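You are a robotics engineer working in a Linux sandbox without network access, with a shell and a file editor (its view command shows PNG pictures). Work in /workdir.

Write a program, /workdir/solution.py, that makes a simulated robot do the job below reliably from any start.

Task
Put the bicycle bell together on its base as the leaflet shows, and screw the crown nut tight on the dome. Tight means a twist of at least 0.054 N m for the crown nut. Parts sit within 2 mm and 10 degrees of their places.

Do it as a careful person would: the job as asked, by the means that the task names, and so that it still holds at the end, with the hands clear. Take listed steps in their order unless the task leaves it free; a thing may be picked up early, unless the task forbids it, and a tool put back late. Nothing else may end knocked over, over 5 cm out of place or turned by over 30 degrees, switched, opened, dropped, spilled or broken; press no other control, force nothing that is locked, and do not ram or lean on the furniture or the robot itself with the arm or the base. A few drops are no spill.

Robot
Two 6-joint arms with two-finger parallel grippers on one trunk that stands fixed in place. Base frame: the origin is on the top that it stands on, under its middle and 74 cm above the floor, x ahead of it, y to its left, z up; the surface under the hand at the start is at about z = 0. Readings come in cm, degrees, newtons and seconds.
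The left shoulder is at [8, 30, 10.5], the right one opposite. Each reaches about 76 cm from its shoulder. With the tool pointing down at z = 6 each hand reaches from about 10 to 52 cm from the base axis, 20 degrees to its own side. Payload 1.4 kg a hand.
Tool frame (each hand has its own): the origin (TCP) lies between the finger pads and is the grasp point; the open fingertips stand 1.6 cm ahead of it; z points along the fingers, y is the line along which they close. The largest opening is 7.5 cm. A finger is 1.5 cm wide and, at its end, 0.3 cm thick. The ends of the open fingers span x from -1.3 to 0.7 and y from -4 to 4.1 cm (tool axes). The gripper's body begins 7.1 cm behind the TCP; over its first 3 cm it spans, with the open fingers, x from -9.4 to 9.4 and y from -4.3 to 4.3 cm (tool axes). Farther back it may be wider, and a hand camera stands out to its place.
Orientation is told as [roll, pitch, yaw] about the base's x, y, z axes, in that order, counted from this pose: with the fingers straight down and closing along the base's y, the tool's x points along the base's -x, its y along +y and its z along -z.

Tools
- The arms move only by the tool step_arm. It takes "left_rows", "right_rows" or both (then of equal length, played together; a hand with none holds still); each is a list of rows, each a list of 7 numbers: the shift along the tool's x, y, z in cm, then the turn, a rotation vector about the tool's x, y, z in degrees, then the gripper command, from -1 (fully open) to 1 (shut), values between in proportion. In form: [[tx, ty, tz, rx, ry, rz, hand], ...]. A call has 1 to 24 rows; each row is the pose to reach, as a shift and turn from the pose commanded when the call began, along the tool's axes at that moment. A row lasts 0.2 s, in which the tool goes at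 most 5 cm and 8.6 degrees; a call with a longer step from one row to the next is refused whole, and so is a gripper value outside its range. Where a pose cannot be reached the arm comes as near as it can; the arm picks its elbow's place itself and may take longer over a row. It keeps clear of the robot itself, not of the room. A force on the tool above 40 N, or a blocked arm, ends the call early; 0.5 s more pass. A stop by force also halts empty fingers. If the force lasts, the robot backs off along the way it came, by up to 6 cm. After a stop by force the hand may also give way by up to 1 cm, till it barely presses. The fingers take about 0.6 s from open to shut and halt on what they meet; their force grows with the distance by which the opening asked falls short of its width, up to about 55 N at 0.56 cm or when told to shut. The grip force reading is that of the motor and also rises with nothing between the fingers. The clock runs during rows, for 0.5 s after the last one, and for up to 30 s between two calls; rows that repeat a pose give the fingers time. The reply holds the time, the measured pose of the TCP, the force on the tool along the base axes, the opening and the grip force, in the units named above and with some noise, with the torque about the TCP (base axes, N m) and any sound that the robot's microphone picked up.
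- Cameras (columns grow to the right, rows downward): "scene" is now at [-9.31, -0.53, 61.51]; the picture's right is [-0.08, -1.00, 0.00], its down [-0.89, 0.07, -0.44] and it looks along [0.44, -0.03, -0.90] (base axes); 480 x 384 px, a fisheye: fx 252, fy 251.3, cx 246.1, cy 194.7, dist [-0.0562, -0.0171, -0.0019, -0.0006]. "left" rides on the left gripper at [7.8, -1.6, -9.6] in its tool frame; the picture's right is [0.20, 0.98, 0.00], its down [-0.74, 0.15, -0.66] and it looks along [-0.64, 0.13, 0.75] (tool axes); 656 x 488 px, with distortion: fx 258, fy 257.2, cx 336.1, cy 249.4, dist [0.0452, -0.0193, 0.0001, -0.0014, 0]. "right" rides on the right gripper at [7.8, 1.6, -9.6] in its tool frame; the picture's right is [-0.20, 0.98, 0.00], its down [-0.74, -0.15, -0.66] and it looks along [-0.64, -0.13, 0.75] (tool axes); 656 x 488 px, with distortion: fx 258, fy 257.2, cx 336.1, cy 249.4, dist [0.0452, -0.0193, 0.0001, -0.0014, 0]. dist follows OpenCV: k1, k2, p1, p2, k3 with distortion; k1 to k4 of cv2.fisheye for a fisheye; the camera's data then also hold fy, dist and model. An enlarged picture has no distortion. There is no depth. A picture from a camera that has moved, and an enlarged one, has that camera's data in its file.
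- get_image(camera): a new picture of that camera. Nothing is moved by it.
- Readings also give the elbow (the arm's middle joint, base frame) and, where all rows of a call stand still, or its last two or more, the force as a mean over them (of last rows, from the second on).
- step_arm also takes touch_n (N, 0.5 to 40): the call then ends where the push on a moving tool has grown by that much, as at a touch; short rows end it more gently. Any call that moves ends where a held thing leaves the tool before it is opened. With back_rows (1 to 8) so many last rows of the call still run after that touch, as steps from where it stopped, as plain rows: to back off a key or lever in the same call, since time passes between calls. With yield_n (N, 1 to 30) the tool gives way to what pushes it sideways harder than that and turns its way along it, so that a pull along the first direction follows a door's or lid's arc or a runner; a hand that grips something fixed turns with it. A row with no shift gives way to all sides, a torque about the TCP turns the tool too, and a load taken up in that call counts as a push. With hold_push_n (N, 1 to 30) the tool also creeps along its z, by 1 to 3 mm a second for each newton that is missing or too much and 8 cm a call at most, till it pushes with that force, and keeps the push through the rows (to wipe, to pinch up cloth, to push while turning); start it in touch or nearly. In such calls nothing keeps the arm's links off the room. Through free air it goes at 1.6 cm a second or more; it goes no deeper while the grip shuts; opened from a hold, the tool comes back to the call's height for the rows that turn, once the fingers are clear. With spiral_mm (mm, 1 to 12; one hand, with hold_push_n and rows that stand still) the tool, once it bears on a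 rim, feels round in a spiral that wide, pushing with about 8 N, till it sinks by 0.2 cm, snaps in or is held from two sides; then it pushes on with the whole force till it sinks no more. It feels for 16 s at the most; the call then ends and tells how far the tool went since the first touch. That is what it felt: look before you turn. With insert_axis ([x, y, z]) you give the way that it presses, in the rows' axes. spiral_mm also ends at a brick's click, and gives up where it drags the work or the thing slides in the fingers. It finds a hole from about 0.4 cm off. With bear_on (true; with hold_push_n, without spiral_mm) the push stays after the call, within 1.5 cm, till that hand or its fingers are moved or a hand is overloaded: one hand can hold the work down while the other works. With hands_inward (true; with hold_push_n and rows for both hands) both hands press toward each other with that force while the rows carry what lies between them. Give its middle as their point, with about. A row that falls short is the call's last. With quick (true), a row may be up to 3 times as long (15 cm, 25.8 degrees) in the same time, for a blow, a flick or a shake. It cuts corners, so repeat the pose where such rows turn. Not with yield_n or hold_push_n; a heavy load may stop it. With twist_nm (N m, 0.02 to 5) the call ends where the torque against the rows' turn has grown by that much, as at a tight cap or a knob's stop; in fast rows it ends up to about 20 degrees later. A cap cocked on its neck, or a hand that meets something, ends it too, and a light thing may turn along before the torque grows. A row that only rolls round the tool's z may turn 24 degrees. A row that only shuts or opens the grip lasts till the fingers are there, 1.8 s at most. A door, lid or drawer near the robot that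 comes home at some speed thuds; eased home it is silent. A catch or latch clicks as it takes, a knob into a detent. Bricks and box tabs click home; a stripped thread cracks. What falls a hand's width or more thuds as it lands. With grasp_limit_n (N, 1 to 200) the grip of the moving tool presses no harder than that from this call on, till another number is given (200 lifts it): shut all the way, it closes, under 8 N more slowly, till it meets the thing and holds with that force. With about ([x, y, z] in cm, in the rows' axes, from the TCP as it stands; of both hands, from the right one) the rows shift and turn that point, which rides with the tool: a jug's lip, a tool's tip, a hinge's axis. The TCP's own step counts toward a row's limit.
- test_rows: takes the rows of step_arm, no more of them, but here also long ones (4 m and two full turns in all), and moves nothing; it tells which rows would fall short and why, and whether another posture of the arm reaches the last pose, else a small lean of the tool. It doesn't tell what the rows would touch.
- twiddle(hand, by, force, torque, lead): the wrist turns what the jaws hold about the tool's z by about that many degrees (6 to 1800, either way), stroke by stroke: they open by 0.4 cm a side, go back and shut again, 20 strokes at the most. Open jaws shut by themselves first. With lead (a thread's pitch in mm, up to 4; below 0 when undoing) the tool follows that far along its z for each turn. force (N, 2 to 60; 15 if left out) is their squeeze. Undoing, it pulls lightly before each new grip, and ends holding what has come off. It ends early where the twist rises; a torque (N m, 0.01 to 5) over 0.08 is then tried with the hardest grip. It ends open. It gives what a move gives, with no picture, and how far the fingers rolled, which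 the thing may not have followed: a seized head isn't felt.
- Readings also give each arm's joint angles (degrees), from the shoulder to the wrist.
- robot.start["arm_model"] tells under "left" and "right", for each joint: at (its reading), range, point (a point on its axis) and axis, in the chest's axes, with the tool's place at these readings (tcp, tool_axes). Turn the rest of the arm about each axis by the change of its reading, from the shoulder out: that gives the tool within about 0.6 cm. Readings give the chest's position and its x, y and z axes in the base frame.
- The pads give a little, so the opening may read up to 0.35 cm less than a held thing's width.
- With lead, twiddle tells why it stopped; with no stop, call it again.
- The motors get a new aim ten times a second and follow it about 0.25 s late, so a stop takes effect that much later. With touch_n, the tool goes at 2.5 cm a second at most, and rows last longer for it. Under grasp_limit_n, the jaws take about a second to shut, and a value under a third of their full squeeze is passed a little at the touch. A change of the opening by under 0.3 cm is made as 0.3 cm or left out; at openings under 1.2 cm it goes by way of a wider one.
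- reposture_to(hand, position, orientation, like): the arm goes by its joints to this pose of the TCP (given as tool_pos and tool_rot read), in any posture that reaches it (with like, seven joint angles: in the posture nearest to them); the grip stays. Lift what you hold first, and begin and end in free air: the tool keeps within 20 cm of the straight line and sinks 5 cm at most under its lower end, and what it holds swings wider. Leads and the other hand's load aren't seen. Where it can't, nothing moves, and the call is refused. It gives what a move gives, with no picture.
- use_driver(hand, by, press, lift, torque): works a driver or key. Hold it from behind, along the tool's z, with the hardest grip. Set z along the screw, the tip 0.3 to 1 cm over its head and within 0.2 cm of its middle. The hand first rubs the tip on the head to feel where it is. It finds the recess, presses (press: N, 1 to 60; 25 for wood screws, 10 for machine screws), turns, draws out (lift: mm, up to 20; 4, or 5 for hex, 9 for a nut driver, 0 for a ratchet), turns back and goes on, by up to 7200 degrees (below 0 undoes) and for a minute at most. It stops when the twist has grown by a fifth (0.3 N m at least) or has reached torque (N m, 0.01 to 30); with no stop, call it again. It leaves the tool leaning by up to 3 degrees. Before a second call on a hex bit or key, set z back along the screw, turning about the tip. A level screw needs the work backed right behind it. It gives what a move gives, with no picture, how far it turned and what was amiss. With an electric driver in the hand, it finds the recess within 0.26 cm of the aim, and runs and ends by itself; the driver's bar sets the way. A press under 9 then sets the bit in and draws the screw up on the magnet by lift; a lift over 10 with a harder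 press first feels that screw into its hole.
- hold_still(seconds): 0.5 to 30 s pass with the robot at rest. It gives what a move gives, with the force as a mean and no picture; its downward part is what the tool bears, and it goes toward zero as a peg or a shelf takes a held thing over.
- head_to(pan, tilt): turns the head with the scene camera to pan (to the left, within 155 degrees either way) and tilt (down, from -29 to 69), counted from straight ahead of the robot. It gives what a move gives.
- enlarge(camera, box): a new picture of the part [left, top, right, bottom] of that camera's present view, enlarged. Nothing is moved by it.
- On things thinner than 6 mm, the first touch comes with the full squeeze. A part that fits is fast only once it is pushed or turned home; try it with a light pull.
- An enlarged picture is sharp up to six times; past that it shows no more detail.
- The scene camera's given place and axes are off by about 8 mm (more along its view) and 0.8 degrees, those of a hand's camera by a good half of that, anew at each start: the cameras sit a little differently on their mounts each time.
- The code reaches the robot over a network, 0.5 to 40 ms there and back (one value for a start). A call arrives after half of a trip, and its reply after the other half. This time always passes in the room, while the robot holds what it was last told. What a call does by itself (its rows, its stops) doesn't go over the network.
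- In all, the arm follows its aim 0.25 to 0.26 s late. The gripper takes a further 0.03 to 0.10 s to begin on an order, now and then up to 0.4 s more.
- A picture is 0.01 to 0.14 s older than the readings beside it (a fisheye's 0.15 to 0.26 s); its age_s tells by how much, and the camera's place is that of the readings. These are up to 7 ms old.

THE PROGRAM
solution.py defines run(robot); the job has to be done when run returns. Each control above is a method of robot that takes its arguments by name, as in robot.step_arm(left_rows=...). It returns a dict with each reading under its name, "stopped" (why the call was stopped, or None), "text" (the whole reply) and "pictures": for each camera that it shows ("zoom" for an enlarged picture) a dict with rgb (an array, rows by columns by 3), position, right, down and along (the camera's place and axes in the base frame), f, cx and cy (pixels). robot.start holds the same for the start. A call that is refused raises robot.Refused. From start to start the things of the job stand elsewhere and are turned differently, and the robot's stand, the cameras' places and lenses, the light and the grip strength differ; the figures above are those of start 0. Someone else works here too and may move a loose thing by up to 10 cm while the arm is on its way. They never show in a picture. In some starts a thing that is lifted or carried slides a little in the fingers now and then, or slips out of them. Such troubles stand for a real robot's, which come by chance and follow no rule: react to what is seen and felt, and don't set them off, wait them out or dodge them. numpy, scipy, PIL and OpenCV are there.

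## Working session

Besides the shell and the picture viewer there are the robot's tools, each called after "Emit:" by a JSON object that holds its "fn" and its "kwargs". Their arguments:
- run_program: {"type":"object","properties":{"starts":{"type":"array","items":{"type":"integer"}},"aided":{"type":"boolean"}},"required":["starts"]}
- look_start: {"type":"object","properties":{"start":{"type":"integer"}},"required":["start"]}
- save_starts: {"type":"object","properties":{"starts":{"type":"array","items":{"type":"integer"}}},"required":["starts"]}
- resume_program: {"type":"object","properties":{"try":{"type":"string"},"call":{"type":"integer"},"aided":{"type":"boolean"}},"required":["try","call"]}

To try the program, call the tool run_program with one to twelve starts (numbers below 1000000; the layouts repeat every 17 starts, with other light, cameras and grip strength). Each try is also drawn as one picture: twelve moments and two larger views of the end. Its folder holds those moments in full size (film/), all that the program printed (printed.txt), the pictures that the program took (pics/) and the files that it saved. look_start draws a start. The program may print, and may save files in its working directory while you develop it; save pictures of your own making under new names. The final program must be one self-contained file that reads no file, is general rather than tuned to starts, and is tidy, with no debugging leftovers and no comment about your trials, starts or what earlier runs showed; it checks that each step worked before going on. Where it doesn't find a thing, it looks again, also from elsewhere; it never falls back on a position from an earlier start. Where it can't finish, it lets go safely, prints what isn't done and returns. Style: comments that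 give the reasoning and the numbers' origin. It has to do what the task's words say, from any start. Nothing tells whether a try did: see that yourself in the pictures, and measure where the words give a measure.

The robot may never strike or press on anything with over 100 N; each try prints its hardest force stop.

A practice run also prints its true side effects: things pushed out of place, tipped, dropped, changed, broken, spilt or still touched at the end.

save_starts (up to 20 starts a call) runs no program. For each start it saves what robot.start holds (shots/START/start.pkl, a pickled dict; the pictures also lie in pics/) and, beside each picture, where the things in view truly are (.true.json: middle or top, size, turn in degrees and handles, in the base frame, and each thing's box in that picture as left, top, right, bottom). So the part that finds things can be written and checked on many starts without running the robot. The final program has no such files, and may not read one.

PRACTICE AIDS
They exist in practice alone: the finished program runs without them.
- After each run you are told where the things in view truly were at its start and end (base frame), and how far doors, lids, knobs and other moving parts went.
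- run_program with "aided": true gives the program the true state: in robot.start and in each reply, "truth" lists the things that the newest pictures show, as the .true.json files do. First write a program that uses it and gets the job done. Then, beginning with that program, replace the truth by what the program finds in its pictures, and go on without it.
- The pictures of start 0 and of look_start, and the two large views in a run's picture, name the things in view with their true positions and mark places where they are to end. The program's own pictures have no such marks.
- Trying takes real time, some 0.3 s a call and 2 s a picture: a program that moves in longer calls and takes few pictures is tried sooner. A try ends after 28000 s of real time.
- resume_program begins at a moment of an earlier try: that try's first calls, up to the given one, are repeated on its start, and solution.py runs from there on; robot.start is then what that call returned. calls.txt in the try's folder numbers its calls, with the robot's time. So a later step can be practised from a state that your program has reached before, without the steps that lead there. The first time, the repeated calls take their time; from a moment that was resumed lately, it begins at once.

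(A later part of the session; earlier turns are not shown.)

```bash
cd /workdir; cat src/40_arm.py src/50_room.py
```

```text
# ----------------------------------------------------------------------------------------------
# The arms: their kinematics, what their readings get wrong, and their moves.
# ----------------------------------------------------------------------------------------------

class Trouble(Exception):
    """A step didn't work out."""


class NoWay(Trouble):
    """A hand can't get somewhere, and hasn't tried."""


class Stuck(Trouble):
    """A part can't be taken as it lies."""


class Lost(Trouble):
    """A part is nowhere to be seen."""


class Chain:
    """An arm's joints as robot.start gives them. Its methods work on many poses at once."""

    def __init__(self, start, side):
        model, chest = start["arm_model"][side], pose(start["chest position"], np.transpose(start["chest axes"]))
        self.used = used = norm(model["axis"], axis=1) > 0.5
        self.rest, self.limits = np.array(model["at"])[used], np.array(model["range"])[used]
        self.points = apply(chest, np.array(model["point"])[used])
        self.axes = unit(np.array(model["axis"])[used] @ chest[:3, :3].T)
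        self.tool = chest @ pose(model["tcp"], Rotation.from_matrix(np.transpose(model["tool_axes"])).as_matrix())
        self.crosses = np.cross(np.eye(3), self.axes[:, None])

    def forward(self, angles):
        """The tool's poses, and a point on each joint's axis and that axis."""
        turns = np.radians(np.atleast_2d(angles) - self.rest)[..., None, None]
        spins = np.eye(3) + np.sin(turns) * self.crosses + (1 - np.cos(turns)) * (self.crosses @ self.crosses)
        T, points, axes = np.tile(np.eye(4), (len(turns), 1, 1)), [], []
        for spin, point, axis in zip(spins.swapaxes(0, 1), self.points, self.axes):
            points.append(T[:, :3, :3] @ point + T[:, :3, 3])
            axes.append(T[:, :3, :3] @ axis)
            T[:, :3, :3] = T[:, :3, :3] @ spin
            T[:, :3, 3] = points[-1] - T[:, :3, :3] @ point
        return T @ self.tool, np.stack(points, 1), np.stack(axes, 1)

    def guess(self, poses):
        """The first and the last joint are nearly upright, so they follow the bearing and the yaw."""
        angles = np.tile(self.rest, (len(poses), 1))
        swing = np.degrees(np.arctan2(*(poses[:, :2, 3] - self.points[0, :2]).T[::-1]))
        angles[:, 0] += swing
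        angles[:, -1] += wrap(swing - yaw_of(poses @ inv(self.tool)))
        return angles

    def inverse(self, poses, near=None):
        """Joint angles in the posture of the start, by Newton's method; NaN where there are none."""
        poses = np.reshape(poses, (-1, 4, 4))
        angles, busy = self.guess(poses) if near is None else near.copy(), np.arange(len(poses))
        for _ in range(25):
            T, points, axes = self.forward(angles[busy])
            turn = Rotation.from_matrix(poses[busy, :3, :3] @ T[:, :3, :3].swapaxes(1, 2)).as_rotvec()
            miss = np.c_[poses[busy, :3, 3] - T[:, :3, 3], 10 * turn]
            J = np.concatenate([np.cross(axes, T[:, None, :3, 3] - points), 10 * axes], 2)
            step = np.linalg.solve(J @ J.swapaxes(1, 2) + 1e-3 * np.eye(6), J @ miss[..., None])[..., 0]
            angles[busy] += np.degrees(step * 0.4 / np.maximum(np.abs(step).max(1, keepdims=True), 0.4))
            busy = busy[norm(miss, axis=1) > 1e-2]
            if not len(busy):
                break
        angles[busy] = np.nan
        return self.rest + wrap(angles - self.rest)

    def leeway(self, angles):
        """The degrees that the tightest joint has left."""
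        return np.nan_to_num(np.minimum(angles - self.limits[:, 0], self.limits[:, 1] - angles).min(-1), nan=-99)


class Arm:
    """One arm. Poses given to it and told by it are true ones, unless they are called readings or aims.

    The readings' errors are learnt by a Kalman filter from every sight of the bell's base. Its state
    holds an offset for each joint, a shift and turn of the whole arm, one of the hand, and the play
    of the joints, which is forgotten as the arm moves. With their spreads as below, that tells the
    hand's place to about 0.5 mm and 0.15 degrees.
    """

    SPREAD = np.array([0.5, 0.5, 0.7, 3.0, 1.5, 2.0, 2.0, 1.5, 0.3, 0.8, 0.6, 2.0,
                       0.1, 0.1, 0.2, 0.4, 0.4, 0.4, 0.06, 0.06, 0.04, 0.15, 0.15, 0.15])
    PLAY = slice(18, 24)

    def __init__(self, robot, side):
        self.robot, self.side, self.chain = robot, side, Chain(robot.start, side)
        self.state, self.covariance = np.zeros(24), np.diag(self.SPREAD ** 2)
        self.lens, self.cast = robot.start["pictures"][side], np.zeros(2)
        self.outward = np.sign(self.chain.points[0, 1])
        self.angles = None
        self.read(robot.start)
        self.aim, self.opening = self.reading, 7.5
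        self.mount = inv(self.reading) @ camera_pose(self.lens)

    def read(self, reply):
        turn = Rotation.from_euler("xyz", reply[self.side + "_tool_rot"], degrees=True).as_matrix()
        self.reading = pose(reply[self.side + "_tool_pos"], turn @ FINGERS_DOWN)
        self.width, self.force = reply[self.side + "_gripper_width"], np.array(reply[self.side + "_ft_force"])
        self.twist = -self.reading[:3, 2] @ reply[self.side + "_ft_torque"]
        # The pose is told more finely than the joints' angles are.
        coarse = np.array([reply[self.side + "_joint angles"]], float)[:, self.chain.used]
        before, self.angles = self.angles, self.chain.inverse(self.reading, coarse)[0]
        if before is not None:
            kept = np.ones(24)
            kept[self.PLAY] = np.exp(-norm(self.angles - before) / 8.0)
            self.state *= kept
            self.covariance = self.covariance * np.outer(kept, kept) + np.diag(self.SPREAD ** 2 * (1 - kept ** 2))

    def ends(self, state):
        """The errors of the whole arm and of the hand, as poses."""
        shoulder = self.chain.points[0]
        return (pose(shoulder + state[6:9] + state[18:21], state[9:12]) @ pose(-shoulder),
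                pose(state[12:15], state[15:18] + state[21:24]))

    def poses_at(self, angles, state=None):
        state = self.state if state is None else state
        whole, hand = self.ends(state)
        return whole @ self.chain.forward(angles + state[:6])[0] @ hand

    def angles_for(self, poses):
        whole, hand = self.ends(self.state)
        return self.chain.inverse(inv(whole) @ np.array(poses) @ inv(hand)) - self.state[:6]

    def leeway(self, angles):
        """The degrees that the tightest joint has left: its motor, and its link, which is known 1 degree less well."""
        leeway = self.chain.leeway(angles)
        k = np.nonzero(leeway > 0)[0]
        if len(k):
            links = self.chain.inverse(self.poses_at(angles[k]), angles[k])
            leeway[k] = np.minimum(leeway[k], self.chain.leeway(links) - 1.0)
        return leeway

    @property
    def tool(self):
        return self.poses_at(self.angles)[0]

    def solid(self, angles=None):
        """The hand and, roughly, the links."""
        angles = self.angles if angles is None else angles
        joints = self.chain.forward(angles)[1][0]
        solid = (fingers(self.width) + block(*BODY[0]) + block(*BODY[1])).at(self.poses_at(angles)[0])
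        for start, end in zip(joints[:4], joints[1:5]):
            solid += tube(start, end, ARM_RADIUS)
        return solid.mute()

    def doubt(self, shift, yaw):
        """Allows for the base, which poses are counted from, to have moved on the table by about that much."""
        self.covariance[[6, 7, 11], [6, 7, 11]] += np.square([shift, shift, yaw])

    def learn(self, T, fit):
        """Takes in that a thing whose pose is T seemed to be at fit.T."""
        seen = inv(self.tool) @ fit.T
        for _ in range(2):
            def miss(state):
                return offset(T, self.poses_at(self.angles, state)[0] @ seen)
            H = np.stack([miss(self.state + step) - miss(self.state) for step in np.eye(24) * 0.01], 1) / 0.01
            gain = self.covariance @ H.T @ inv(H @ self.covariance @ H.T + 2 * fit.covariance)
            self.state = self.state - gain @ miss(self.state)
            self.covariance = self.covariance - gain @ H @ self.covariance

    def look(self, point, span):
        picture = enlarged(self.robot, self.side, self.lens, self.tool @ self.mount, self.cast, point, span)
        if picture is None:
            raise Trouble(f"{np.round(point)} is out of the {self.side} camera's view")
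        return picture

    def wide_view(self):
        data = self.robot.enlarge(camera=self.side, box=[0, 0, *self.lens["rgb"].shape[1::-1]])["pictures"]["zoom"]
        return Picture(data, self.tool @ self.mount, self.cast)

    def aim_for(self, T):
        aim = self.chain.forward(self.angles_for(T))[0][0]
        if np.isnan(aim).any():
            raise NoWay(f"the {self.side} hand can't reach {np.round(T[:3, 3], 1)}")
        return aim

    def send(self, control, aims, **options):
        """Hands aims to one of the robot's controls, as rows."""
        grip, rows, turn = float(np.clip(1 - self.opening / 3.75, -1, 1)), [], np.zeros(3)
        for aim in aims:
            way = offset(self.aim, aim)
            # Past 180 degrees the turn has to go on growing, or the robot takes it the other way round.
            turn = min(way[3:], way[3:] - 360 * unit(way[3:]), key=lambda option: norm(option - turn))
            rows.append([*map(float, way[:3]), *map(float, turn), grip])
        try:
            return control(**{self.side + "_rows": rows}, **options)
        except self.robot.Refused as refusal:
            raise Trouble(f"a move was refused: {refusal}") from None

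    def shortfall(self, aims):
        """The robot's own word on why the arm wouldn't get through the aims; empty if it would."""
        text = self.send(self.robot.test_rows, aims[::-(len(aims) // 24 + 1)][::-1])["text"]
        note("oracle", text)
        return text if "fall short" in text else ""

    def play(self, aims, opening=None, exact=True, **options):
        """Sends the motors through the aims, one a row. Unless `exact`, the robot may trim those that it can't reach."""
        self.opening = self.opening if opening is None else opening
        for first in range(0, len(aims), 24):
            reply = self.send(self.robot.step_arm, aims[first:first + 24], **options)
            self.read(reply)
            self.aim = aims[first:first + 24][-1]
            if reply["stopped"] or exact and "out of reach" in reply["text"]:
                note("stopped", reply["text"])
                self.aim = self.reading
                raise Trouble(f"the {self.side} hand stopped short ({reply['stopped'] or 'out of reach'})")

    def path(self, corners, pace=3.0):
        """Aims that lead straight, in joint angles, from corner to corner, by about `pace` cm a row at the most."""
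        aims, here = [], self.chain.inverse(self.aim, self.angles[None])[0]
        for corner in corners:
            fine = self.chain.forward(np.linspace(here, corner, 9))[0]
            steps = np.array([offset(a, b) for a, b in zip(fine, fine[1:])])
            # A row may go 5 cm and 8.6 degrees; 2 degrees count as 1 cm.
            rows = int(8 * max(norm(steps[:, :3], axis=1).max(), norm(steps[:, 3:], axis=1).max() / 2) / pace) + 1
            aims += list(self.chain.forward(np.linspace(here, corner, rows + 1)[1:])[0])
            here = corner
        return aims + aims[-1:]

    def swing(self, aims):
        """A move through free air, where the hand comes to rest within 0.2 cm and 0.8 degrees of its aim.

        If it is a little further off, the robot has trimmed the aim; if it is much further, it has met something.
        """
        self.play(aims, exact=False)
        lag = offset(self.reading, self.aim)
        note("lag", lag)
        if norm(lag[:3]) > 2.0:
            self.aim = self.reading
            raise Trouble(f"the {self.side} hand was held up on its way")
        self.aim = self.reading @ pose(np.clip(lag[:3], -0.2, 0.2), np.clip(lag[3:], -0.8, 0.8))

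    def glide(self, aim, pace=2.0):
        """A short move to an aim, straight in the room."""
        way = offset(self.aim, aim)
        rows = int(max(norm(way[:3]), norm(way[3:]) / 2) / pace) + 1
        self.play([self.aim @ pose(way[:3] * k / rows, way[3:] * k / rows) for k in range(1, rows + 1)] + [aim])

    def nudge(self, shift, turn=(0, 0, 0), pivot=None, pace=2.0):
        """Moves the hand by so much, along and about the room's axes.

        The hand's lag behind its aim is kept, as friction needs it, but no more of it than makes about
        6 N: the arm gives 1 mm for 2 N downward and for 0.7 N sideways.
        """
        tool, lag = self.tool, self.aim[:3, 3] - self.reading[:3, 3]
        goal = shifted(swung(tool, tool[:3, 3] if pivot is None else pivot, turn), shift)
        aim = self.aim_for(goal) @ inv(self.reading) @ self.aim
        self.glide(shifted(aim, np.clip(lag, (-0.6, -0.6, -0.3), (0.6, 0.6, 1.5)) - lag), pace)

    def settle(self, T, point, tolerance=0.03, pace=2.0):
        """Moves until the tool's `point` is where pose T has it; friction leaves each move about 1 mm off."""
        for attempt in range(6):
            here = apply(self.tool, point)
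            miss, turn = apply(T, point) - here, rotvec(T[:3, :3] @ self.tool[:3, :3].T)
            if norm(miss) < tolerance and norm(turn) < 0.6:
                break
            self.nudge(miss * (1.0 if attempt == 0 else 0.7), turn * (norm(turn) > 0.4), here, pace)

    @property
    def pressing(self):
        """Whether something holds the hand above its aim; friction alone does so by up to about 0.2 cm."""
        return self.reading[2, 3] - self.aim[2, 3] > 0.22 and self.force[2] > 2.5

    def ease(self):
        """Takes the load off fingertips that bear on something. Else one of them sticks, and shutting moves the hand."""
        if self.pressing:
            self.glide(shifted(self.reading, 0.14 * UP))

    def open_to(self, opening):
        self.play([self.aim] * 3, min(opening, 7.5))

    def grasp(self, force):
        """Shuts the fingers, and waits until they have come to rest."""
        for _ in range(4):
            before = self.width
            self.play([self.aim] * 3, 0.0, grasp_limit_n=force)
            if abs(self.width - before) < 0.1:
                break


# ----------------------------------------------------------------------------------------------
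# What stands in the way, and how far a hand keeps from it.
# ----------------------------------------------------------------------------------------------


def outside(*beyond):
    """The distance from a convex body, given how far a point lies beyond each of its faces."""
    beyond = np.stack(beyond)
    return np.sqrt((np.maximum(beyond, 0) ** 2).sum(0)) + np.minimum(beyond.max(0), 0)


def box_gap(points, low, high):
    return outside(*np.moveaxis(np.maximum(low - points, points - high), -1, 0))


def hand_gap(points, narrow, wide, slot=3.0):
    """The distance of points, in the tool's axes, from a hand whose fingers move between two openings.

    Only what comes no deeper than `slot` between the fingers counts as clear of them.
    """
    x, y, z = np.moveaxis(points, -1, 0)
    back, inner, outer = (np.interp(z, FINGER[:, 0], FINGER[:, k]) for k in (1, 2, 3))
    # The fingers' ends are said to reach x = 0.7; the factors allow for the slant of the back and outer faces.
    finger = outside(z - TIP, FINGER[0, 0] - z, x - 0.7, 0.75 * (back - x), 0.95 * (np.abs(y) - wide / 2 - outer),
                     np.minimum(narrow / 2 + inner - np.abs(y), z - TIP + slot))
    return np.minimum(finger, np.minimum(*(box_gap(points, *box) for box in BODY.astype(points.dtype))))


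def hand_corners(tools, wide):
    """The corners of the fingers and of the gripper's body, for each pose."""
    ends = np.array([(x, y * side, z) for z, back, _, y in FINGER[[1, -3, -2, -1]] for x in (back, FRONT) for side in (1, -1)])
    ends = ends + np.broadcast_to(wide, len(tools))[:, None, None] * np.sign(ends) * (0, 0.5, 0)
    body = np.broadcast_to([corner for box in BODY for corner in product(*box.T)], (len(tools), 16, 3))
    corners = np.concatenate([ends, body], 1)
    # What lies far from the fingertips is less closely known, and counts as 0.5 cm lower.
    return corners @ tools[:, :3, :3].swapaxes(1, 2) + tools[:, None, :3, 3] - 0.5 * (corners[..., 2:] < -3) * UP


def in_axes_of(poses, points):
    return ((points - poses[:, None, :3, 3]) @ poses[:, :3, :3]).astype(np.float32)


def link_gaps(arm, angles, points):
    """How far the forearm and wrist keep from the points, for each set of joint angles."""
    joints = arm.chain.forward(angles)[1]
    spots = np.concatenate([joints[:, 2:5], (joints[:, 2:3] + joints[:, 3:4]) / 2], 1)
    return cKDTree(thinned(points, 1.5)).query(spots)[0].min(1) - ARM_RADIUS


class Room:
    """The things around the hands, each as a cloud of points."""

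    def __init__(self):
        self.clouds = {"mast": MAST.dots(1.0)}
        self.board = self.bell = None

    def floor(self, points, inset=0.0):
        """The height of the board or the table under each point."""
        on_board = (np.abs(apply(inv(self.board), points)[..., :2]) < BOARD_HALF - inset).all(-1)
        return np.where(on_board, BOARD_TOP - TABLE_TOP, 0.0)

    def bearer(self, points, inset=0.0):
        """The same, with the board's pegs and the base's plinth."""
        heights, on_board = self.floor(points, inset), apply(inv(self.board), points)[..., :2]
        for x, y, radius, top in PEGS:
            heights += top * (norm(on_board - (x, y), axis=-1) < radius - inset / 6)
        on_plinth = (np.abs(apply(inv(self.bell), points)[..., :2]) < PLINTH[:2] - inset).all(-1)
        return np.where(on_plinth, PLINTH[2] - TABLE_TOP, heights)

    def grounded(self, part, T, eye):
        """The pose, slid along the line of sight to the nearest place where something bears the part.

        One picture tells little about distance. Things count as 0.3 cm smaller than they are, so that a
        part which lies against them isn't taken to lie on them.
        """
        shifts = np.outer(np.arange(-2.0, 2.0, 0.04), unit(apply(T, part.middle) - eye))
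        points = apply(T, part.dots[::2]) + shifts[:, None]
        free = (points[..., 2] - self.bearer(points, 0.3)).min(1)
        borne = shifts[(free >= 0) & (free < 0.04)]
        return shifted(T, borne[norm(borne, axis=1).argmin()]) if len(borne) else T

    def leanings(self, part, T):
        """The turns from pose T that let the part's centre sink the lowest, there or 0.6 cm to any side; and none."""
        centre = apply(T, part.dots.mean(0))
        turns = np.array([(*turn, 0) for lean in range(4, 37, 3) for turn in circle(lean)] + [(0, 0, 0)])
        dots = (apply(T, thinned(part.dots, 0.25)) - centre) @ Rotation.from_rotvec(-turns, degrees=True).as_matrix()
        found = [turns[-1]]
        for shift in np.r_[[(0, 0)], circle(0.3, n=6), circle(0.6, n=6)]:
            heights = (self.bearer(dots + centre + np.r_[shift, 0]) - dots[..., 2]).max(1)
            if norm(turns[heights.argmin()] - found, axis=1).min() > 6:
                found.append(turns[heights.argmin()])
        return found

    def cloud(self, without=None):
        return np.concatenate([points for name, points in self.clouds.items() if name != without])

    def headroom(self, tools, wide):
        """How far the hand's lowest corner is above the floor, for each pose."""
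        corners = hand_corners(tools, wide)
        return (corners[..., 2] - self.floor(corners)).min(1)

    def gaps(self, tools, narrow, wide, without=None):
        """For poses that lie close together, how far the fingers keep from all things; the body keeps 0.5 cm more."""
        tips = tools[:, :3, 3] + TIP * tools[:, :3, 2]
        points = self.cloud(without)
        points = points[points[:, 2] > tips[:, 2].min() - 1.0]
        far = norm(points - tips.mean(0), axis=1)
        points = np.concatenate([points[far < 4.5], thinned(points[far < 24], 0.8)])
        narrow, wide = (np.broadcast_to(w, len(tools))[:, None].astype(np.float32) for w in (narrow, wide))
        gaps = []
        for k in range(0, len(tools), 50):
            seen = in_axes_of(tools[k:k + 50], points)
            gap = hand_gap(seen, narrow[k:k + 50], wide[k:k + 50]) - np.clip(-0.25 * (seen[..., 2] + 3), 0, 0.5)
            gaps.append(gap.min(1, initial=9.0))
        return np.concatenate(gaps)

    def clearance(self, arm, angles, load=None):
        """The least distance of hand, load and arm from all things, for each set of joint angles."""
        tools = arm.poses_at(angles)
        gaps = np.minimum(self.headroom(tools, arm.width), link_gaps(arm, angles, self.cloud()))
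        points = thinned(self.cloud(load and load.part.name), 0.5)
        for k, tool in enumerate(tools):
            seen = apply(inv(tool), points[norm(points - tool[:3, 3], axis=1) < 23])
            gaps[k] = hand_gap(seen, arm.width, max(arm.width, arm.opening)).min(initial=gaps[k])
            if load:
                dots = load.part.dots
                gaps[k] = box_gap(apply(inv(load.held), seen), dots.min(0), dots.max(0)).min(initial=gaps[k])
        return gaps

    def path_gap(self, arm, corners, load=None):
        """By how much straight lines in joint angles keep further from all things than the 1.2 cm they should."""
        angles = np.concatenate([np.linspace(a, b, int(np.abs(b - a).max() / 1.5) + 3)
                                 for a, b in zip(corners, corners[1:])])
        gaps = self.clearance(arm, angles, load)
        # Where the path begins or ends close to something, it only has to come no closer.
        way = np.r_[0, np.cumsum(norm(np.diff(arm.poses_at(angles)[:, :3, 3], axis=0), axis=1))]
        wanted = np.minimum(1.2, np.minimum(gaps[0] - 0.15 + 0.2 * way, gaps[-1] - 0.15 + 0.2 * (way[-1] - way)))
        return (gaps - wanted).min()
```

```bash
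cd /workdir; cat src/55_plan.py src/25_parts.py
```

```text
# ----------------------------------------------------------------------------------------------
# Choosing a hand, a grip and a way.
# ----------------------------------------------------------------------------------------------

MOST_LEAN = 43.0  # beyond that, the gripper's body comes lower than its fingertips


class Hold:
    """A way to hold a part: `held` is its pose in the tool's axes, `start` and `goal` are its poses before and after.

    `play` is how much wider than the part the fingers are as they come down around it, and `aside` is how
    far their middle then lies beside the part's.
    """

    def __init__(self, arm, part, grip, start, goal, merit):
        self.arm, self.part, self.start, self.goal, self.merit = arm, part, start, goal, merit
        self.held, self.width, self.play, self.aside = inv(part.grips[grip]), part.widths[grip], TAKE_PLAY, 0.0

    @property
    def tool(self):
        """The tool's pose for taking the part."""
        return self.start @ inv(self.held)

    @property
    def place(self):
        return self.arm.tool @ self.held

    @property
    def firm(self):
        """Whether the opening is that of the part; the pads give by about 0.1 cm."""
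        return abs(self.arm.width + 0.1 - self.width) < 0.32

    def found_at(self, T):
        """Takes in a new sight of the part: the hand follows its place and heading, but not the less certain lean."""
        spot = apply(inv(self.held), TIP * UP)
        before, now = apply(self.start, spot), apply(T, spot)
        tool = shifted(swung(self.tool, before, rotvec(T @ inv(self.start)) * UP), now - before)
        self.start, self.held = T, inv(tool) @ T


def rate_tools(room, arm, part, tools, widths, play, lift, most_lean=MOST_LEAN, slack=0.0):
    """How good each pose of the tool is for taking or leaving the part; -inf where it can't be had.

    The hand has to reach that pose and one `lift` above it. With `slack`, the fingers may brush things.
    """
    merits, lean = np.full(len(tools), -np.inf), angle_between(tools[:, :3, 2], -UP)
    k = np.nonzero(lean < most_lean)[0]
    k = k[room.headroom(tools[k], widths[k] + play) > 0.03 - slack]
    if not len(k):
        return merits
    angles = arm.angles_for(tools[k])
    leeway = np.minimum(arm.leeway(angles), arm.leeway(arm.angles_for(shifted(tools[k], UP * lift))))
    k, angles, leeway = (values[leeway > 1.5] for values in (k, angles, leeway))
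    if not len(k):
        return merits
    # The fingertips may come close to what lies below them, but should keep off what lies beside them.
    low, beside, above = (room.gaps(shifted(tools[k], UP * h), widths[k], widths[k] + play, part.name)
                          for h in (0, 0.25, 1.2))
    low, beside = np.minimum(low, room.headroom(tools[k], widths[k] + play)), np.minimum(beside, above)
    merit = 4.0 * (np.minimum(beside, 0.25) + np.minimum(low, 0)) + 1.5 * np.minimum(low, 0.2)
    merit += 0.04 * np.minimum(leeway, 12) - 0.015 * lean[k]
    # The wrist should have room left to roll either way.
    merit -= 0.01 * np.maximum(np.abs(angles[:, -1] - arm.chain.limits[-1].mean()) - 70, 0)
    # The hand's own camera should see its fingertips.
    sightlines = np.linspace(TIP * UP, arm.mount[:3, 3], 14)[3:] @ tools[k, :3, :3].swapaxes(1, 2) + tools[k, None, :3, 3]
    merit -= 1.5 * (cKDTree(room.cloud(part.name)).query(sightlines)[0].min(1) < 0.5)
    free = (np.minimum(low, beside - 0.02) > 0.02 - slack) & (link_gaps(arm, angles, room.cloud()) > 0)
    merits[k] = np.where(free, merit, -np.inf)
    return merits


def rate_grips(room, arm, part, poses, usable, play, lift, slack=0.0):
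    """The same for each usable grip of the part, in each of its poses."""
    merits = np.full((len(part.grips), len(poses)), -np.inf)
    tools = (poses[None] @ part.grips[usable, None]).reshape(-1, 4, 4)
    widths = np.repeat(part.widths[usable], len(poses))
    merits[usable] = rate_tools(room, arm, part, tools, widths, play, lift, slack=slack).reshape(-1, len(poses))
    return merits


class Picks:
    """All the ways in which the hands can take a part from where it lies."""

    def __init__(self, room, arms, part, start, play=TAKE_PLAY, slack=0.0):
        self.room, self.part, self.starts, self.play = room, part, start @ part.spins, play
        usable = np.ones(len(part.grips), bool)
        self.merits = {arm: rate_grips(room, arm, part, self.starts, usable, play, 1.5, slack) for arm in arms}
        self.shunned = {arm: np.zeros(self.merits[arm].shape, bool) for arm in arms}

    def shun(self, arm, tool, for_good=False):
        """Makes the ways within 1.5 cm and 25 degrees of one that has failed count less; the second time, not at all."""
        D = inv(tool) @ self.starts[None] @ self.part.grips[:, None]
        like = (norm(D[..., :3, 3], axis=-1) < 1.5) & (np.einsum("...ii", D) > 2 + 2 * np.cos(np.radians(25)))
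        self.merits[arm][like] -= np.where(self.shunned[arm][like] | for_good, np.inf, 1.0)
        self.shunned[arm] |= like

    def best(self, holds):
        """The best of the holds, with as much play as there is room for; or None."""
        hold = max((hold for hold in holds if hold.merit > -np.inf), key=lambda hold: hold.merit, default=None)
        if hold:
            extras, spare = np.linspace(0, (1.4 - self.play) / 2, 7), []
            for side in (1, -1):
                tools = np.array([shifted(hold.tool, 0.25 * UP) @ pose((0, side * extra / 2, 0)) for extra in extras])
                wide = hold.width + self.play + extras
                gaps = np.minimum(self.room.gaps(tools, hold.width, wide, self.part.name), self.room.headroom(tools, wide))
                spare.append(extras[gaps >= min(gaps[0] - 0.01, 0.25)].max())
            # The fingers come down evenly, but where one is short of room the other keeps its usual play.
            spare = np.minimum(spare, max(min(spare), (TAKE_PLAY - self.play) / 2))
            hold.play, hold.aside = self.play + spare.sum(), (spare[0] - spare[1]) / 2
            hold.held[1, 3] -= hold.aside
        return hold

    def for_goal(self, goal, lift, usable=True):
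        """The best way to bring the part to that pose with one grip, or None."""
        part, goals, holds = self.part, goal @ self.part.spins, []
        for arm, taking in self.merits.items():
            putting = rate_grips(self.room, arm, part, goals, (taking.max(1) > -np.inf) & usable, RELEASE_PLAY, lift)
            # With the fingers closing along x, the other hand's camera sees between them from the side.
            putting += 0.3 * np.abs(part.grips[:, :3, 1] @ goals[:, 0, :3].T)
            merits = taking.max(1) + putting.max(1) - part.flaws
            k = merits.argmax()
            holds.append(Hold(arm, part, k, self.starts[taking[k].argmax()], goals[putting[k].argmax()], merits[k]))
        return self.best(holds)

    def for_turning(self):
        """The best way to take the part so as to lay it down again, upright or nearer to that; or None."""
        holds, lean = [], angle_between(self.part.grips[:, :3, 2], -UP)
        for arm, taking in self.merits.items():
            merits = taking.max(1) - self.part.flaws - 0.01 * lean - 0.1 * np.maximum(lean - MOST_LEAN, 0)
            k = merits.argmax()
            holds.append(Hold(arm, self.part, k, self.starts[taking[k].argmax()], None, merits[k]))
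        return self.best(holds)


def free_spots(room, part):
    """Up to four level places with room around them, near the middle of both hands' reach."""
    spots = np.array(list(product(np.arange(16, 40, 2.0), np.arange(-24, 25, 2.0), [0.0])))
    around = spots[:, None] + at_height(circle(part.size / 2 + 1.5, n=8), 0)
    floors = room.floor(around)
    spots[:, 2] = floors[:, 0]
    things = room.cloud(part.name)
    free = cKDTree(things[things[:, 2] < 12, :2]).query(spots[:, :2])[0] - part.size / 2
    merits = np.where((np.ptp(floors, axis=1) == 0) & (free > 1.5), np.minimum(free, 5), -np.inf)
    # The gripper's body, which passes at about the base's height, needs 12 cm around the post to turn freely.
    merits += 0.5 * np.minimum(norm((spots - room.bell[:3, 3])[:, :2], axis=1), 12) - 0.2 * norm(spots[:, :2] - (28, 0), axis=1)
    chosen = []
    while len(chosen) < 4 and merits.max() > -np.inf:
        chosen.append(spots[merits.argmax()])
        merits[norm(spots - chosen[-1], axis=1) < 7] = -np.inf
    return chosen


def put_downs(room, hold):
    """Poses of the tool for laying a held part down, as upright as the hand can turn it. The best one comes first."""
    arm, part, tool = hold.arm, hold.part, inv(hold.held)
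    # Over the last 25 degrees a part falls upright by itself. If more are left, the hand leans further,
    # which lets the part drop by up to 4 cm; it then tips onto another face.
    lean = angle_between(tool[:3, 2], -UP)
    most = 37.0 if lean < 37 + 25 else 55.0
    tool = pose(turn=unit(turn_between(tool[:3, 2], -UP)) * max(lean - most, 0)) @ tool
    dots = apply(tool @ hold.held, part.dots)
    low = min(dots[:, 2].min(), hand_corners(tool[None], hold.width + RELEASE_PLAY)[..., 2].min())
    tool = shifted(tool, -np.r_[dots.mean(0)[:2], low - 0.15])
    tools = np.array([level(*spot, yaw) @ tool for spot in free_spots(room, part) for yaw in range(0, 360, 20)])
    merits = np.concatenate([rate_tools(room, arm, part, batch, np.full(18, hold.width), RELEASE_PLAY, 1.5, most + 1)
                             for batch in tools.reshape(-1, 18, 4, 4)] or [[]])
    return [tools[k] for k in np.argsort(-merits, kind="stable") if merits[k] > -np.inf]


def drags(room, arms, part, T):
    """Ways to draw a part to where it has more room, with shut fingers pressed on it: (hand, pose of the tool, shift)."""
    dots, things = apply(T, part.dots), room.cloud(part.name)
    things = things[np.abs(things[:, 2] - dots[:, 2].min() - 4.15) < 4]
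    shifts = at_height(np.concatenate([circle(radius, n=16) for radius in (1, 2, 3)]), 0)
    paths = thinned(dots, 0.2) + shifts[:, None, None] * np.linspace(0, 1, 7)[:, None, None]
    # On its way the part must not run into anything, nor up a step.
    gaps, steps = cKDTree(things).query(paths)[0].min(-1), (room.bearer(paths) - paths[..., 2]).max(-1)
    free = (gaps.min(1) > min(gaps[0, 0], 0.25) - 0.05) & (steps.max(1) < max(steps[0, 0], 0) + 0.1)
    merits = np.minimum(cKDTree(things[:, :2]).query(paths[:, -1, :, :2])[0].min(-1), 2.5)
    merits -= 0.1 * norm(dots.mean(0) + shifts - (28, 0, 0), axis=1)
    top = dots[(dots[:, 2] - 0.3 * norm((dots - dots.mean(0))[:, :2], axis=1)).argmax()]
    tools = np.array([hand_pose(top, *angles) @ pose((-0.06, 0, -TIP))
                      for angles in product(range(0, 360, 30), range(-30, 31, 15), range(-30, 31, 15))])
    for shift in shifts[free][np.argsort(-merits[free])][:8]:
        rates = np.array([sum(rate_tools(room, arm, part, shifted(tools, shift * share), np.zeros(len(tools)), 0.0, 1.5)
                              for share in (0, 0.5, 1)) for arm in arms])
        if rates.max() > -np.inf:
            side, k = np.unravel_index(rates.argmax(), rates.shape)
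            yield arms[side], tools[k], shift


def within_reach(arm, T):
    """Joint angles for the pose, leaning the fingers outward about their tips as far as the wrist's limit asks."""
    tip = apply(T, TIP * UP)
    axis = unit(np.cross(tip - arm.chain.points[0], UP))
    angles = arm.angles_for([pose(tip, axis * lean) @ pose(-tip) @ T for lean in np.arange(0, 40, 1.5)])
    good = arm.leeway(angles) > 1.0
    if not good.any():
        raise NoWay(f"the {arm.side} hand can't reach {np.round(tip, 1)}")
    return angles[good.argmax()]


def raised(arm, angles, height):
    """The posture with the shoulder turned up until the TCP is at that height; that never hits the wrist's limit."""
    options = angles - np.outer(np.arange(0, 60, 1.0), np.eye(6)[1])
    high = arm.poses_at(options)[:, 2, 3] >= height
    return options[high.argmax() if high.any() else -1]


def free_ways(room, arm, goal, load=None):
    """Free ways to the goal posture, as corners in joint angles: straight, or over and before the things between."""
    here = arm.angles
    if room.path_gap(arm, [here, goal], load) > 0:
        yield [goal]
    for aside, back, height in product((0, 3), (0, 5, 12), (7, 10, 13, 16, 20)):
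        ends, tops = [], []
        try:
            for T in arm.poses_at([here, goal]):
                # A hand under the cup or the lever has to move aside as it rises.
                T = shifted(T, UP * np.clip(height - T[2, 3], 0, 7) + aside * unit((T - room.bell)[:3, 3] * (1, 1, 0)))
                # The leaflet stands behind everything else, so a way nearer to the robot passes it.
                nearer = (-np.clip(T[0, 3] - 22, 0, back), 0, 0)
                ends.append(within_reach(arm, T))
                tops.append(raised(arm, within_reach(arm, shifted(T, nearer)), height))
        except NoWay:
            continue
        way = [ends[0], *tops, ends[1], goal]
        if room.path_gap(arm, [here] + way, load) > 0:
            yield way

# Colours, as bounds on log(red / green), log(blue / green) and the log of the brightness over that of
# the surroundings. The board's wood has these values; the table's are about (0.2, -0.2).
WOOD = (0.235, -0.36)
RED, BLUE = [(0.55, -9, -9), (9, 9, 9)], [(-9, 0.08, -9), (-0.06, 9, 9)]
BRASS, CREAM = [(-0.1, -9, -9), (0.55, -0.48, 9)], [(-0.08, -0.27, 0.15), (0.2, 0.08, 9)]
BLACK, GREY = [(-0.15, -0.3, -9), (0.24, 0.2, -0.2)], [(-0.2, -0.13, -9), (0.14, 0.3, 0.05)]
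CHROME = [(-9, -0.15, -0.2), (0.11, 9, 9)]
TAKE_PLAY, RELEASE_PLAY = 0.7, 0.4  # how much wider than a part the fingers are before and after holding it
CARRY_FORCE = 20  # N: ample for parts of a few grams, and a third of the full squeeze


class Part:
    """A part, the ways it can lie, and the ways to hold it and to put it in.

    spins: how many turns about its z leave it looking the same; two_faced: so does turning it over.
    holds: (point between the pads, line along which they close, width, rolls of the hand) in the part's frame.
    depths: how far the fingertips may pass that point, the best one first.
    holes: where its holes lie. rise: how far above its seat it meets the pins' tops.
    drop: how far above its seat it is let go, so that the fingertips stay off what lies below.
    roll: by how many degrees it may be rolled about its x and still go onto its pins.
    """

    def __init__(self, name, solid, colour, spins, holds, depths, holes, rise, drop, two_faced=False, roll=0.0):
        self.name, self.solid, self.colour, self.rise, self.drop, self.roll = name, solid, colour, rise, drop, roll
        self.middle, self.size, self.round, self.two_faced = solid.middle(), solid.size(), spins > 2, two_faced
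        self.holes = at_height(np.array(holes, float), 0.0)
        self.spins = np.array([level(0, 0, 0, 360.0 * k / spins) for k in range(spins)])
        self.dots = solid.dots(0.1 if self.size < 5 else 0.25)
        self.girth = 0.85 * np.sqrt(np.ptp(self.dots, axis=0)[:2].prod())
        grips = []
        for rank, (point, line, width, rolls) in enumerate(holds):
            frame = pose(point, turn_between(Y, line))
            for roll, depth, pitch in product(rolls, depths, range(-180, 180, 5)):
                # The flat end of a finger has its middle 0.06 from the TCP.
                grip = frame @ hand_pose((0, 0, 0), 0, pitch, roll) @ pose((-0.06, 0, depth - TIP))
                if hand_gap(apply(inv(grip), self.dots), width + 0.4, width + TAKE_PLAY, 7.0).min() > 0:
                    grips.append((grip, width, 0.1 * rank + 0.02 * abs(roll) + 2.0 * (depths[0] - depth)))
        self.grips, self.widths, self.flaws = map(np.array, zip(*grips))
        # It can rest on those faces of its hull that its centre lies over.
        planes = ConvexHull(np.unique(solid.triangles.reshape(-1, 3), axis=0) - self.dots.mean(0)).equations
        planes = planes[np.argsort(-planes[:, 3])]
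        stable = np.array([(planes[:, :3] @ (-p[3] * p[:3]) + planes[:, 3]).max() < 1e-4 for p in planes])
        self.rests = self.unlike([UP, *-planes[stable, :3]], 25)
        self.sides = self.unlike([rotmat((*turn, 0)) @ UP for tilt in range(0, 181, 15) for turn in circle(tilt, n=72)], 14)

    def unlike(self, directions, apart):
        """Of directions in the part's frame, those that differ by over so many degrees from all before them."""
        kept = []
        for direction in directions:
            alike = self.spins[:, None, :3, :3] @ direction
            if (direction[2] > -0.1 or not self.two_faced) and (not kept or angle_between(alike, kept).min() > apart):
                kept.append(unit(direction))
        return kept

    def lying(self, up, yaws=None):
        """Its poses with that direction of its own up, its middle over the origin and its lowest point at z = 0."""
        T = pose(turn=turn_between(up, UP)) @ pose(-self.middle)
        if yaws is None:
            period = 360.0 / len(self.spins) if abs(up[2]) > 0.99 else 360.0
            yaws = np.arange(0, period, min(10.0, period / 3))
        return np.array([level(0, 0, -apply(T, self.dots)[:, 2].min(), yaw) @ T for yaw in yaws])

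    def like(self, T, other):
        """The pose that looks the same as T and is turned the least from the other one."""
        if self.round:
            return T @ level(0, 0, 0, yaw_of(inv(T) @ other))
        options = T @ self.spins
        return options[np.einsum("nij,ij->n", options[:, :3, :3], other[:3, :3]).argmax()]


def kit():
    """The parts in the leaflet's order."""
    centre, square, rolls = [(0, 0)], [0], (0, 6, -6, 11, -11)
    pad = [((-2.645, 0, z), way * line, width, square) for z, line, width in ((0.5, Y, 1.4), (0.7, -X, 0.91))
           for way in (1, -1)]
    # These are for a lever that has fallen on its side or its back.
    fallen = [(point, way * line, width, square) for way in (1, -1)
              for point, line, width in (((-2.645, 0, 0.5), UP, 1.0), ((-1.3, 0, 0.05), Y, 0.81))]
    coil = [((x, 0, 0.3), Y, 0.58, rolls) for x in (0, 0.3, -0.3, 0.6, -0.6, 0.9, -0.9)]
    return [
        Part("thumb lever", lever_solid(), RED, 1, pad + fallen, (0.38, 0.2), centre, PIN_TOP, 0.08),
        Part("lever spring", spring_solid(), BLACK, 2, coil + [((0, 0, 0.1), -X, 3.22, square)], (0.18, 0.12),
             [(-SPRING_EYE, 0), (SPRING_EYE, 0)], HOOK_TOP - 0.255, 0.08, roll=16.0),
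        Part("double gear", gear_solid(), CREAM, 26, [((0, 0, 0.45), Y, 1.8, square)], (0.2, 0.12), centre, PIN_TOP, 0.12),
        Part("keeper link", link_solid(), BLUE, 2,
             [((0, y, 0.16), -X, 2.88, square) for y in (0, 0.22, -0.22)]
             + [((x, 0, 0.16), Y, 0.77, square) for x in (0.9, -0.9)], (0.2, 0.12),
             [(-LINK_EYE, 0), (LINK_EYE, 0)], PIN_TOP - 0.6, 0.12, two_faced=True),
        Part("rotor arm", rotor_solid(), GREY, 2, [((0, 0, 1.15), Y, 1.11, square), ((0, 0, 1.15), -X, 4.31, square)],
             (0.3, 0.15), centre, POST_TOP, 0.2),
        *[Part(name, ring_solid(), BRASS, 24, [((0, 0, 0.18), Y, 1.3, square)], (0.22, 0.12), centre, 0.6, 0.15,
               two_faced=True) for name in ("first striker ring", "second striker ring")],
        Part("bell dome", dome_solid(), CHROME, 24, [((0, 0, 0.55), Y, 5.8, square)], (0.38, 0.25), centre, 0.9, 0.1),
        Part("crown nut", nut_solid(), BRASS, 24, [((0, 0, 0.55), Y, 1.42, square)], (0.38, 0.25), centre,
             POST_TOP - NUT_SEAT, THREAD_TOP - NUT_SEAT),
    ]
```

```bash
cd /workdir; ls runs | tail -40 | tr '\n' ' '; echo; grep -h "^twist\|^twiddled\|^tight\|^OVER" runs/030_start212/log.txt | cut -c1-170 | head -90; cat dev/x8.py
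```

```text
023_start133 024_start14 025_start14 026_start136 026_start137 026_start139 026_start141 026_start143 026_start144 026_start145 026_start146 026_start147 026_start149 026_start151 026_start152 027_start162 027_start163 027_start166 027_start170 027_start174 028_start179 028_start180 028_start183 028_start190 029_start192 029_start196 029_start198 029_start200 030_start204 030_start205 030_start206 030_start207 030_start208 030_start209 030_start211 030_start212 030_start214 030_start216 030_start218 030_start220 
twiddled fingers rolled: 690.0; strokes: 5 height 0.3545346627508952 91.22230912628025 2.13
twiddled fingers rolled: 720.0; strokes: 5 height 0.2093680716742501 88.08032547326557 2.2
twiddled fingers rolled: 720.0; strokes: 5 height 0.06904786079788039 86.02573494045701 2.13
twiddled fingers rolled: 283.0; strokes: 4; stopped: the twist at the wrist rose to the torque asked for height 0.030623757961201648 -18.9874647753203 2.13
twist 38 0.04974115986862025 0.01813914513664862 -15.183459758128643 5.0
twist 38 0.06593084203214764 0.01813914513664862 -11.094036177845206 10.0
twist 38 0.029894295041655236 0.01813914513664862 -8.851284962034876 12.5
twist 38 0.01637180010254538 0.01813914513664862 -4.2925475049482404 17.5
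twist 38 0.05742554015959771 0.01813914513664862 -0.4586701055781168 22.5
twist 38 0.06849754075355295 0.01813914513664862 3.8261299699498377 27.5
twist 38 0.0674801055679752 0.01813914513664862 5.635549625304995 30.0
twist 38 0.08788380726858927 0.01813914513664862 7.9566935192614405 32.5
twist 38 0.039688632260921126 0.01813914513664862 10.191986201579331 35.0
twist 38 0.001131511278882679 0.01813914513664862 14.825665250604166 40.0
twist 38 0.02821779712005798 0.01813914513664862 18.976661388666276 45.0
twist 38 0.06554158659532114 0.01813914513664862 23.293763083631678 50.0
twist 38 0.04349476632785107 0.01813914513664862 25.27635959608593 52.5
twist 38 0.030675931771274548 0.01813914513664862 29.66036035531336 57.5
twist 38 0.012547245540081874 0.01813914513664862 33.93857214274927 62.5
twist 38 0.007431291029927019 0.01813914513664862 38.56339357142203 67.5
tight False
twist 38 0.05759967591048662 0.008150324259391063 41.593506000090876 5.0
twist 38 0.11389771252029217 0.008150324259391063 45.71819685122846 10.0
twist 38 0.04363090308181891 0.008150324259391063 48.032527858064576 12.5
twist 38 0.043466782057828085 0.008150324259391063 52.95022141896384 17.5
twist 38 0.025877693726952138 0.008150324259391063 57.10593600302871 22.5
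twist 38 0.0812499823264553 0.008150324259391063 61.60905858081721 27.5
twist 38 0.0908590872776132 0.008150324259391063 63.98649978965806 30.0
twist 38 0.029032297369188526 0.008150324259391063 66.0682727062554 32.5
twist 38 0.03245849217988368 0.008150324259391063 71.18346674814869 37.5
twist 38 0.04523861488370564 0.008150324259391063 75.85788022020772 42.5
twist 38 0.031710719431297815 0.008150324259391063 80.82685359325215 47.5
twist 38 0.10378564957552895 0.008150324259391063 85.39751197939539 52.5
twist 38 0.07285376380356831 0.008150324259391063 87.77388349279089 55.0
twist 38 0.09171713368283556 0.008150324259391063 90.40115833087604 57.5
twist 38 0.08030916131342085 0.008150324259391063 92.78143592058898 60.0
twist 38 0.05524395992372842 0.008150324259391063 95.63004885373208 62.5
twist 38 -0.000597489853398526 0.008150324259391063 100.80223526038871 67.5
tight False
twist 55 0.07529797648819059 0.005673900427946131 106.94635176426651 5.0
twist 55 0.09021750826712588 0.005673900427946131 108.99382640895327 7.5
twist 55 0.15925932088754594 0.005673900427946131 111.24202664469952 10.0
tight True
OVER 0 0.098 114.4
OVER 1 0.069 116.6
OVER 2 0.069 116.6
twiddled fingers rolled: 11.0; strokes: 2; stopped: the twist at the wrist rose to the torque asked for height 0.03604786092795109 -42.71134085710464 2.2
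twist 38 -0.00044585910132979856 0.022269494475203124 -40.149145372408135 5.0
twist 38 0.05160798968126051 0.022269494475203124 -35.899778669675904 10.0
twist 38 0.09605986213233024 0.022269494475203124 -31.546852204209653 15.0
twist 38 0.09975325105567935 0.022269494475203124 -29.555464669029202 17.5
twist 38 0.06027433621241603 0.022269494475203124 -27.08480134926965 20.0
twist 38 0.041855887883061854 0.022269494475203124 -25.032620658840568 22.5
twist 38 -0.008722002086499805 0.022269494475203124 -20.2921553903284 27.5
twist 38 0.029572666983162122 0.022269494475203124 -16.202654088821628 32.5
twist 38 0.07919458169710329 0.022269494475203124 -12.069690206679278 37.5
twist 38 0.04027308513755316 0.022269494475203124 -10.098033479185213 40.0
twist 38 0.012057250722363622 0.022269494475203124 -5.821090650038949 45.0
twist 38 -0.005885778812582749 0.022269494475203124 -1.2470410344202867 50.0
twist 38 0.06493057589687624 0.022269494475203124 2.74475247863767 55.0
twist 38 0.08978854252145069 0.022269494475203124 4.887111048875218 57.5
twist 38 0.0895696508910796 0.022269494475203124 6.755610806724084 60.0
twist 38 0.08546088633932729 0.022269494475203124 9.08152859862283 62.5
twist 38 0.06625114979081953 0.022269494475203124 11.155077029126224 65.0
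twist 38 0.04021766549040985 0.022269494475203124 13.41376704102162 67.5
tight False
twiddled fingers rolled: 1.0; strokes: 2; stopped: the twist at the wrist rose to the torque asked for height 0.009257969161316382 67.93306211646318 2.2
twist 38 0.04117933336315459 0.01364748839525166 71.45227753887245 5.0
twist 38 -0.001487970350574963 0.01364748839525166 76.3403483171541 10.0
twist 38 0.004443869293243412 0.01364748839525166 81.18086899270143 15.0
twist 38 0.0794964427801166 0.01364748839525166 86.0347678237005 20.0
twist 38 0.06507714254454505 0.01364748839525166 88.49279182365386 22.5
twist 38 0.10302277853511746 0.01364748839525166 90.64951652926258 25.0
twist 38 0.06749134023574897 0.01364748839525166 93.13239281612299 27.5
twist 38 0.04880095433540764 0.01364748839525166 96.3714388551786 30.0
twist 38 -0.003914049325519718 0.01364748839525166 101.59497882995235 35.0
twist 38 0.03514262952890612 0.01364748839525166 106.26297404852924 40.0
twist 38 0.0807622979035761 0.01364748839525166 111.65004729813772 45.0
twist 38 0.061981586785995316 0.01364748839525166 114.38814283869714 47.5
twist 38 0.05193226953265849 0.01364748839525166 116.504591829067 50.0
twiddled fingers rolled: 0.0; strokes: 2; stopped: the twist at the wrist rose to the torque asked for height 0.048153993902751324 -29.826039856552892 2.13
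twist 38 0.04018333064632472 0.024042581398942064 -26.19171827445957 5.0
twist 38 -0.00026968278217466904 0.024042581398942064 -21.458066474709238 10.0
twist 38 0.0020091541442940238 0.024042581398942064 -17.316792299752347 15.0
twist 38 0.050479050438232156 0.024042581398942064 -13.136004572022737 20.0
twist 38 0.054109085865409606 0.024042581398942064 -9.335265383670398 25.0
twist 38 0.012191802713831568 0.024042581398942064 -4.815519157001811 30.0
twist 38 0.008844030993041343 0.024042581398942064 -0.5000743786716078 35.0
twist 38 0.008121271764319798 0.024042581398942064 3.9377789704745307 40.0
twist 38 0.07393214793472448 0.024042581398942064 7.881907888290149 45.0
# drop bench
class Stop(Exception): pass
PICS=[0]; DROP=[0]; TRUTH={}; CAP=600; FORCE=.4
_enlarged=enlarged
def enlarged(robot,name,lens,camera,cast,point,span):
    box=box_around(lens,camera,point,span)
    if not box: return None
    r=robot.enlarge(camera=name,box=box); PICS[0]+=1
    for t in r.get('truth') or []: TRUTH[t['name']]=(t.get('centre'),t.get('yaw'),t.get('size'),PICS[0])
    if PICS[0]>CAP or time.time()-T00>75*60: raise Stop()
    return Picture(r['pictures']['zoom'],camera,cast)
_wide=Arm.wide_view
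def _wide2(self): PICS[0]+=1; return _wide(self)
Arm.wide_view=_wide2
_swing=Arm.swing
def _swing2(self,aims):
    if DROP[0] and self.opening==0:
        DROP[0]=0; k=int(RNG.integers(2,12)) if RNG.random()<.65 else int(RNG.integers(2,len(aims)+2)); k=min(k,len(aims))
        self.play(aims[:k],exact=False); log('DROP at row',k,'of',len(aims),self.tool[:3,3],'pics',PICS[0])
        self.play([self.aim]*3,min(self.width+1.6,7.5),exact=False); self.opening=0; raise Trouble('dropped on purpose')
    return _swing(self,aims)
Arm.swing=_swing2
_note=note
def note(*w):
    if w[0]=='tight':
        log('tight',w[2])
        if w[2]:
            arm=w[1]
            for k in range(14):
                arm.glide(arm.aim@pose(turn=2.5*UP),pace=1.0); tw=JOB.twist(arm)-w[3]; log('OVER',k,round(tw,3),round(arm.angles[5],1))
                if tw>.4 or arm.angles[5]<arm.chain.limits[-1,0]+4: break
        return
    _note(*w)
    if w[0] in('PLAN','TROUBLE','DRAG'): log('   truth',[(k,v) for k,v in TRUTH.items() if w[1].split()[-1] in k],'pics',PICS[0])
def run(robot):
    global RNG,JOB,T00
    T00=time.time(); RNG=np.random.default_rng(int(np.asarray(robot.start['pictures']['scene']['rgb']).sum())); JOB=job=Job(robot)
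    take=job.take
    try:
        job.survey(); y=job.bell[1,3]; P=job.parts
        if -9.5<y<-4.5 or .5<y<5.5: plan=[(0,3,1),(1,3,1),(2,2,1),(3,3,1),(4,2,1)]
        elif -4.5<=y<=.5: plan=[(4,3,1),(5,3,1),(6,1,1),(7,2,1),(8,3,1)]
        else: plan=[(7,2,1),(8,2,1),(0,3,0),(1,2,0),(2,2,0),(3,2,0),(4,2,0),(5,2,0)]
        log('PLAN of bench',plan)
        for k,drops,insert in plan:
            part=P[k]; left=[drops]; patience=10.
            def take2(hold):
                take(hold)
                if hold.goal is not None and left[0]: left[0]-=1; DROP[0]=1
                elif hold.goal is not None and not insert: left[0]=-1; hold.goal=None
            job.take=take2; forced=[RNG.random()<FORCE]
            def choose2(part,T):
                if forced[0] and left[0]<drops and not job.in_cup(T[:3,3]): forced[0]=False; raise Stuck('forced')
                return Job.choose(job,part,T)
            job.choose=choose2
            while part not in job.fitted and left[0]>=0 and patience>0:
                try: patience-=.5; job.fit(part)
                except job.mishaps as trouble:
                    note('TROUBLE',part.name,trouble); DROP[0]=0
                    patience-=5.5 if isinstance(trouble,Lost) else -.5 if 'purpose' in str(trouble) else 2.5 if 'no hand can take' in str(trouble) else .5
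                    job.persist(job.recover)
            log('RESULT',part.name,'ok' if part in job.fitted or left[0]<0 else 'FAILED','pics',PICS[0])
            if insert and part not in job.fitted and k in(0,4,7): break
    except Stop: log('STOP',PICS[0])
    except job.mishaps as trouble: log('ABORT',trouble)
```

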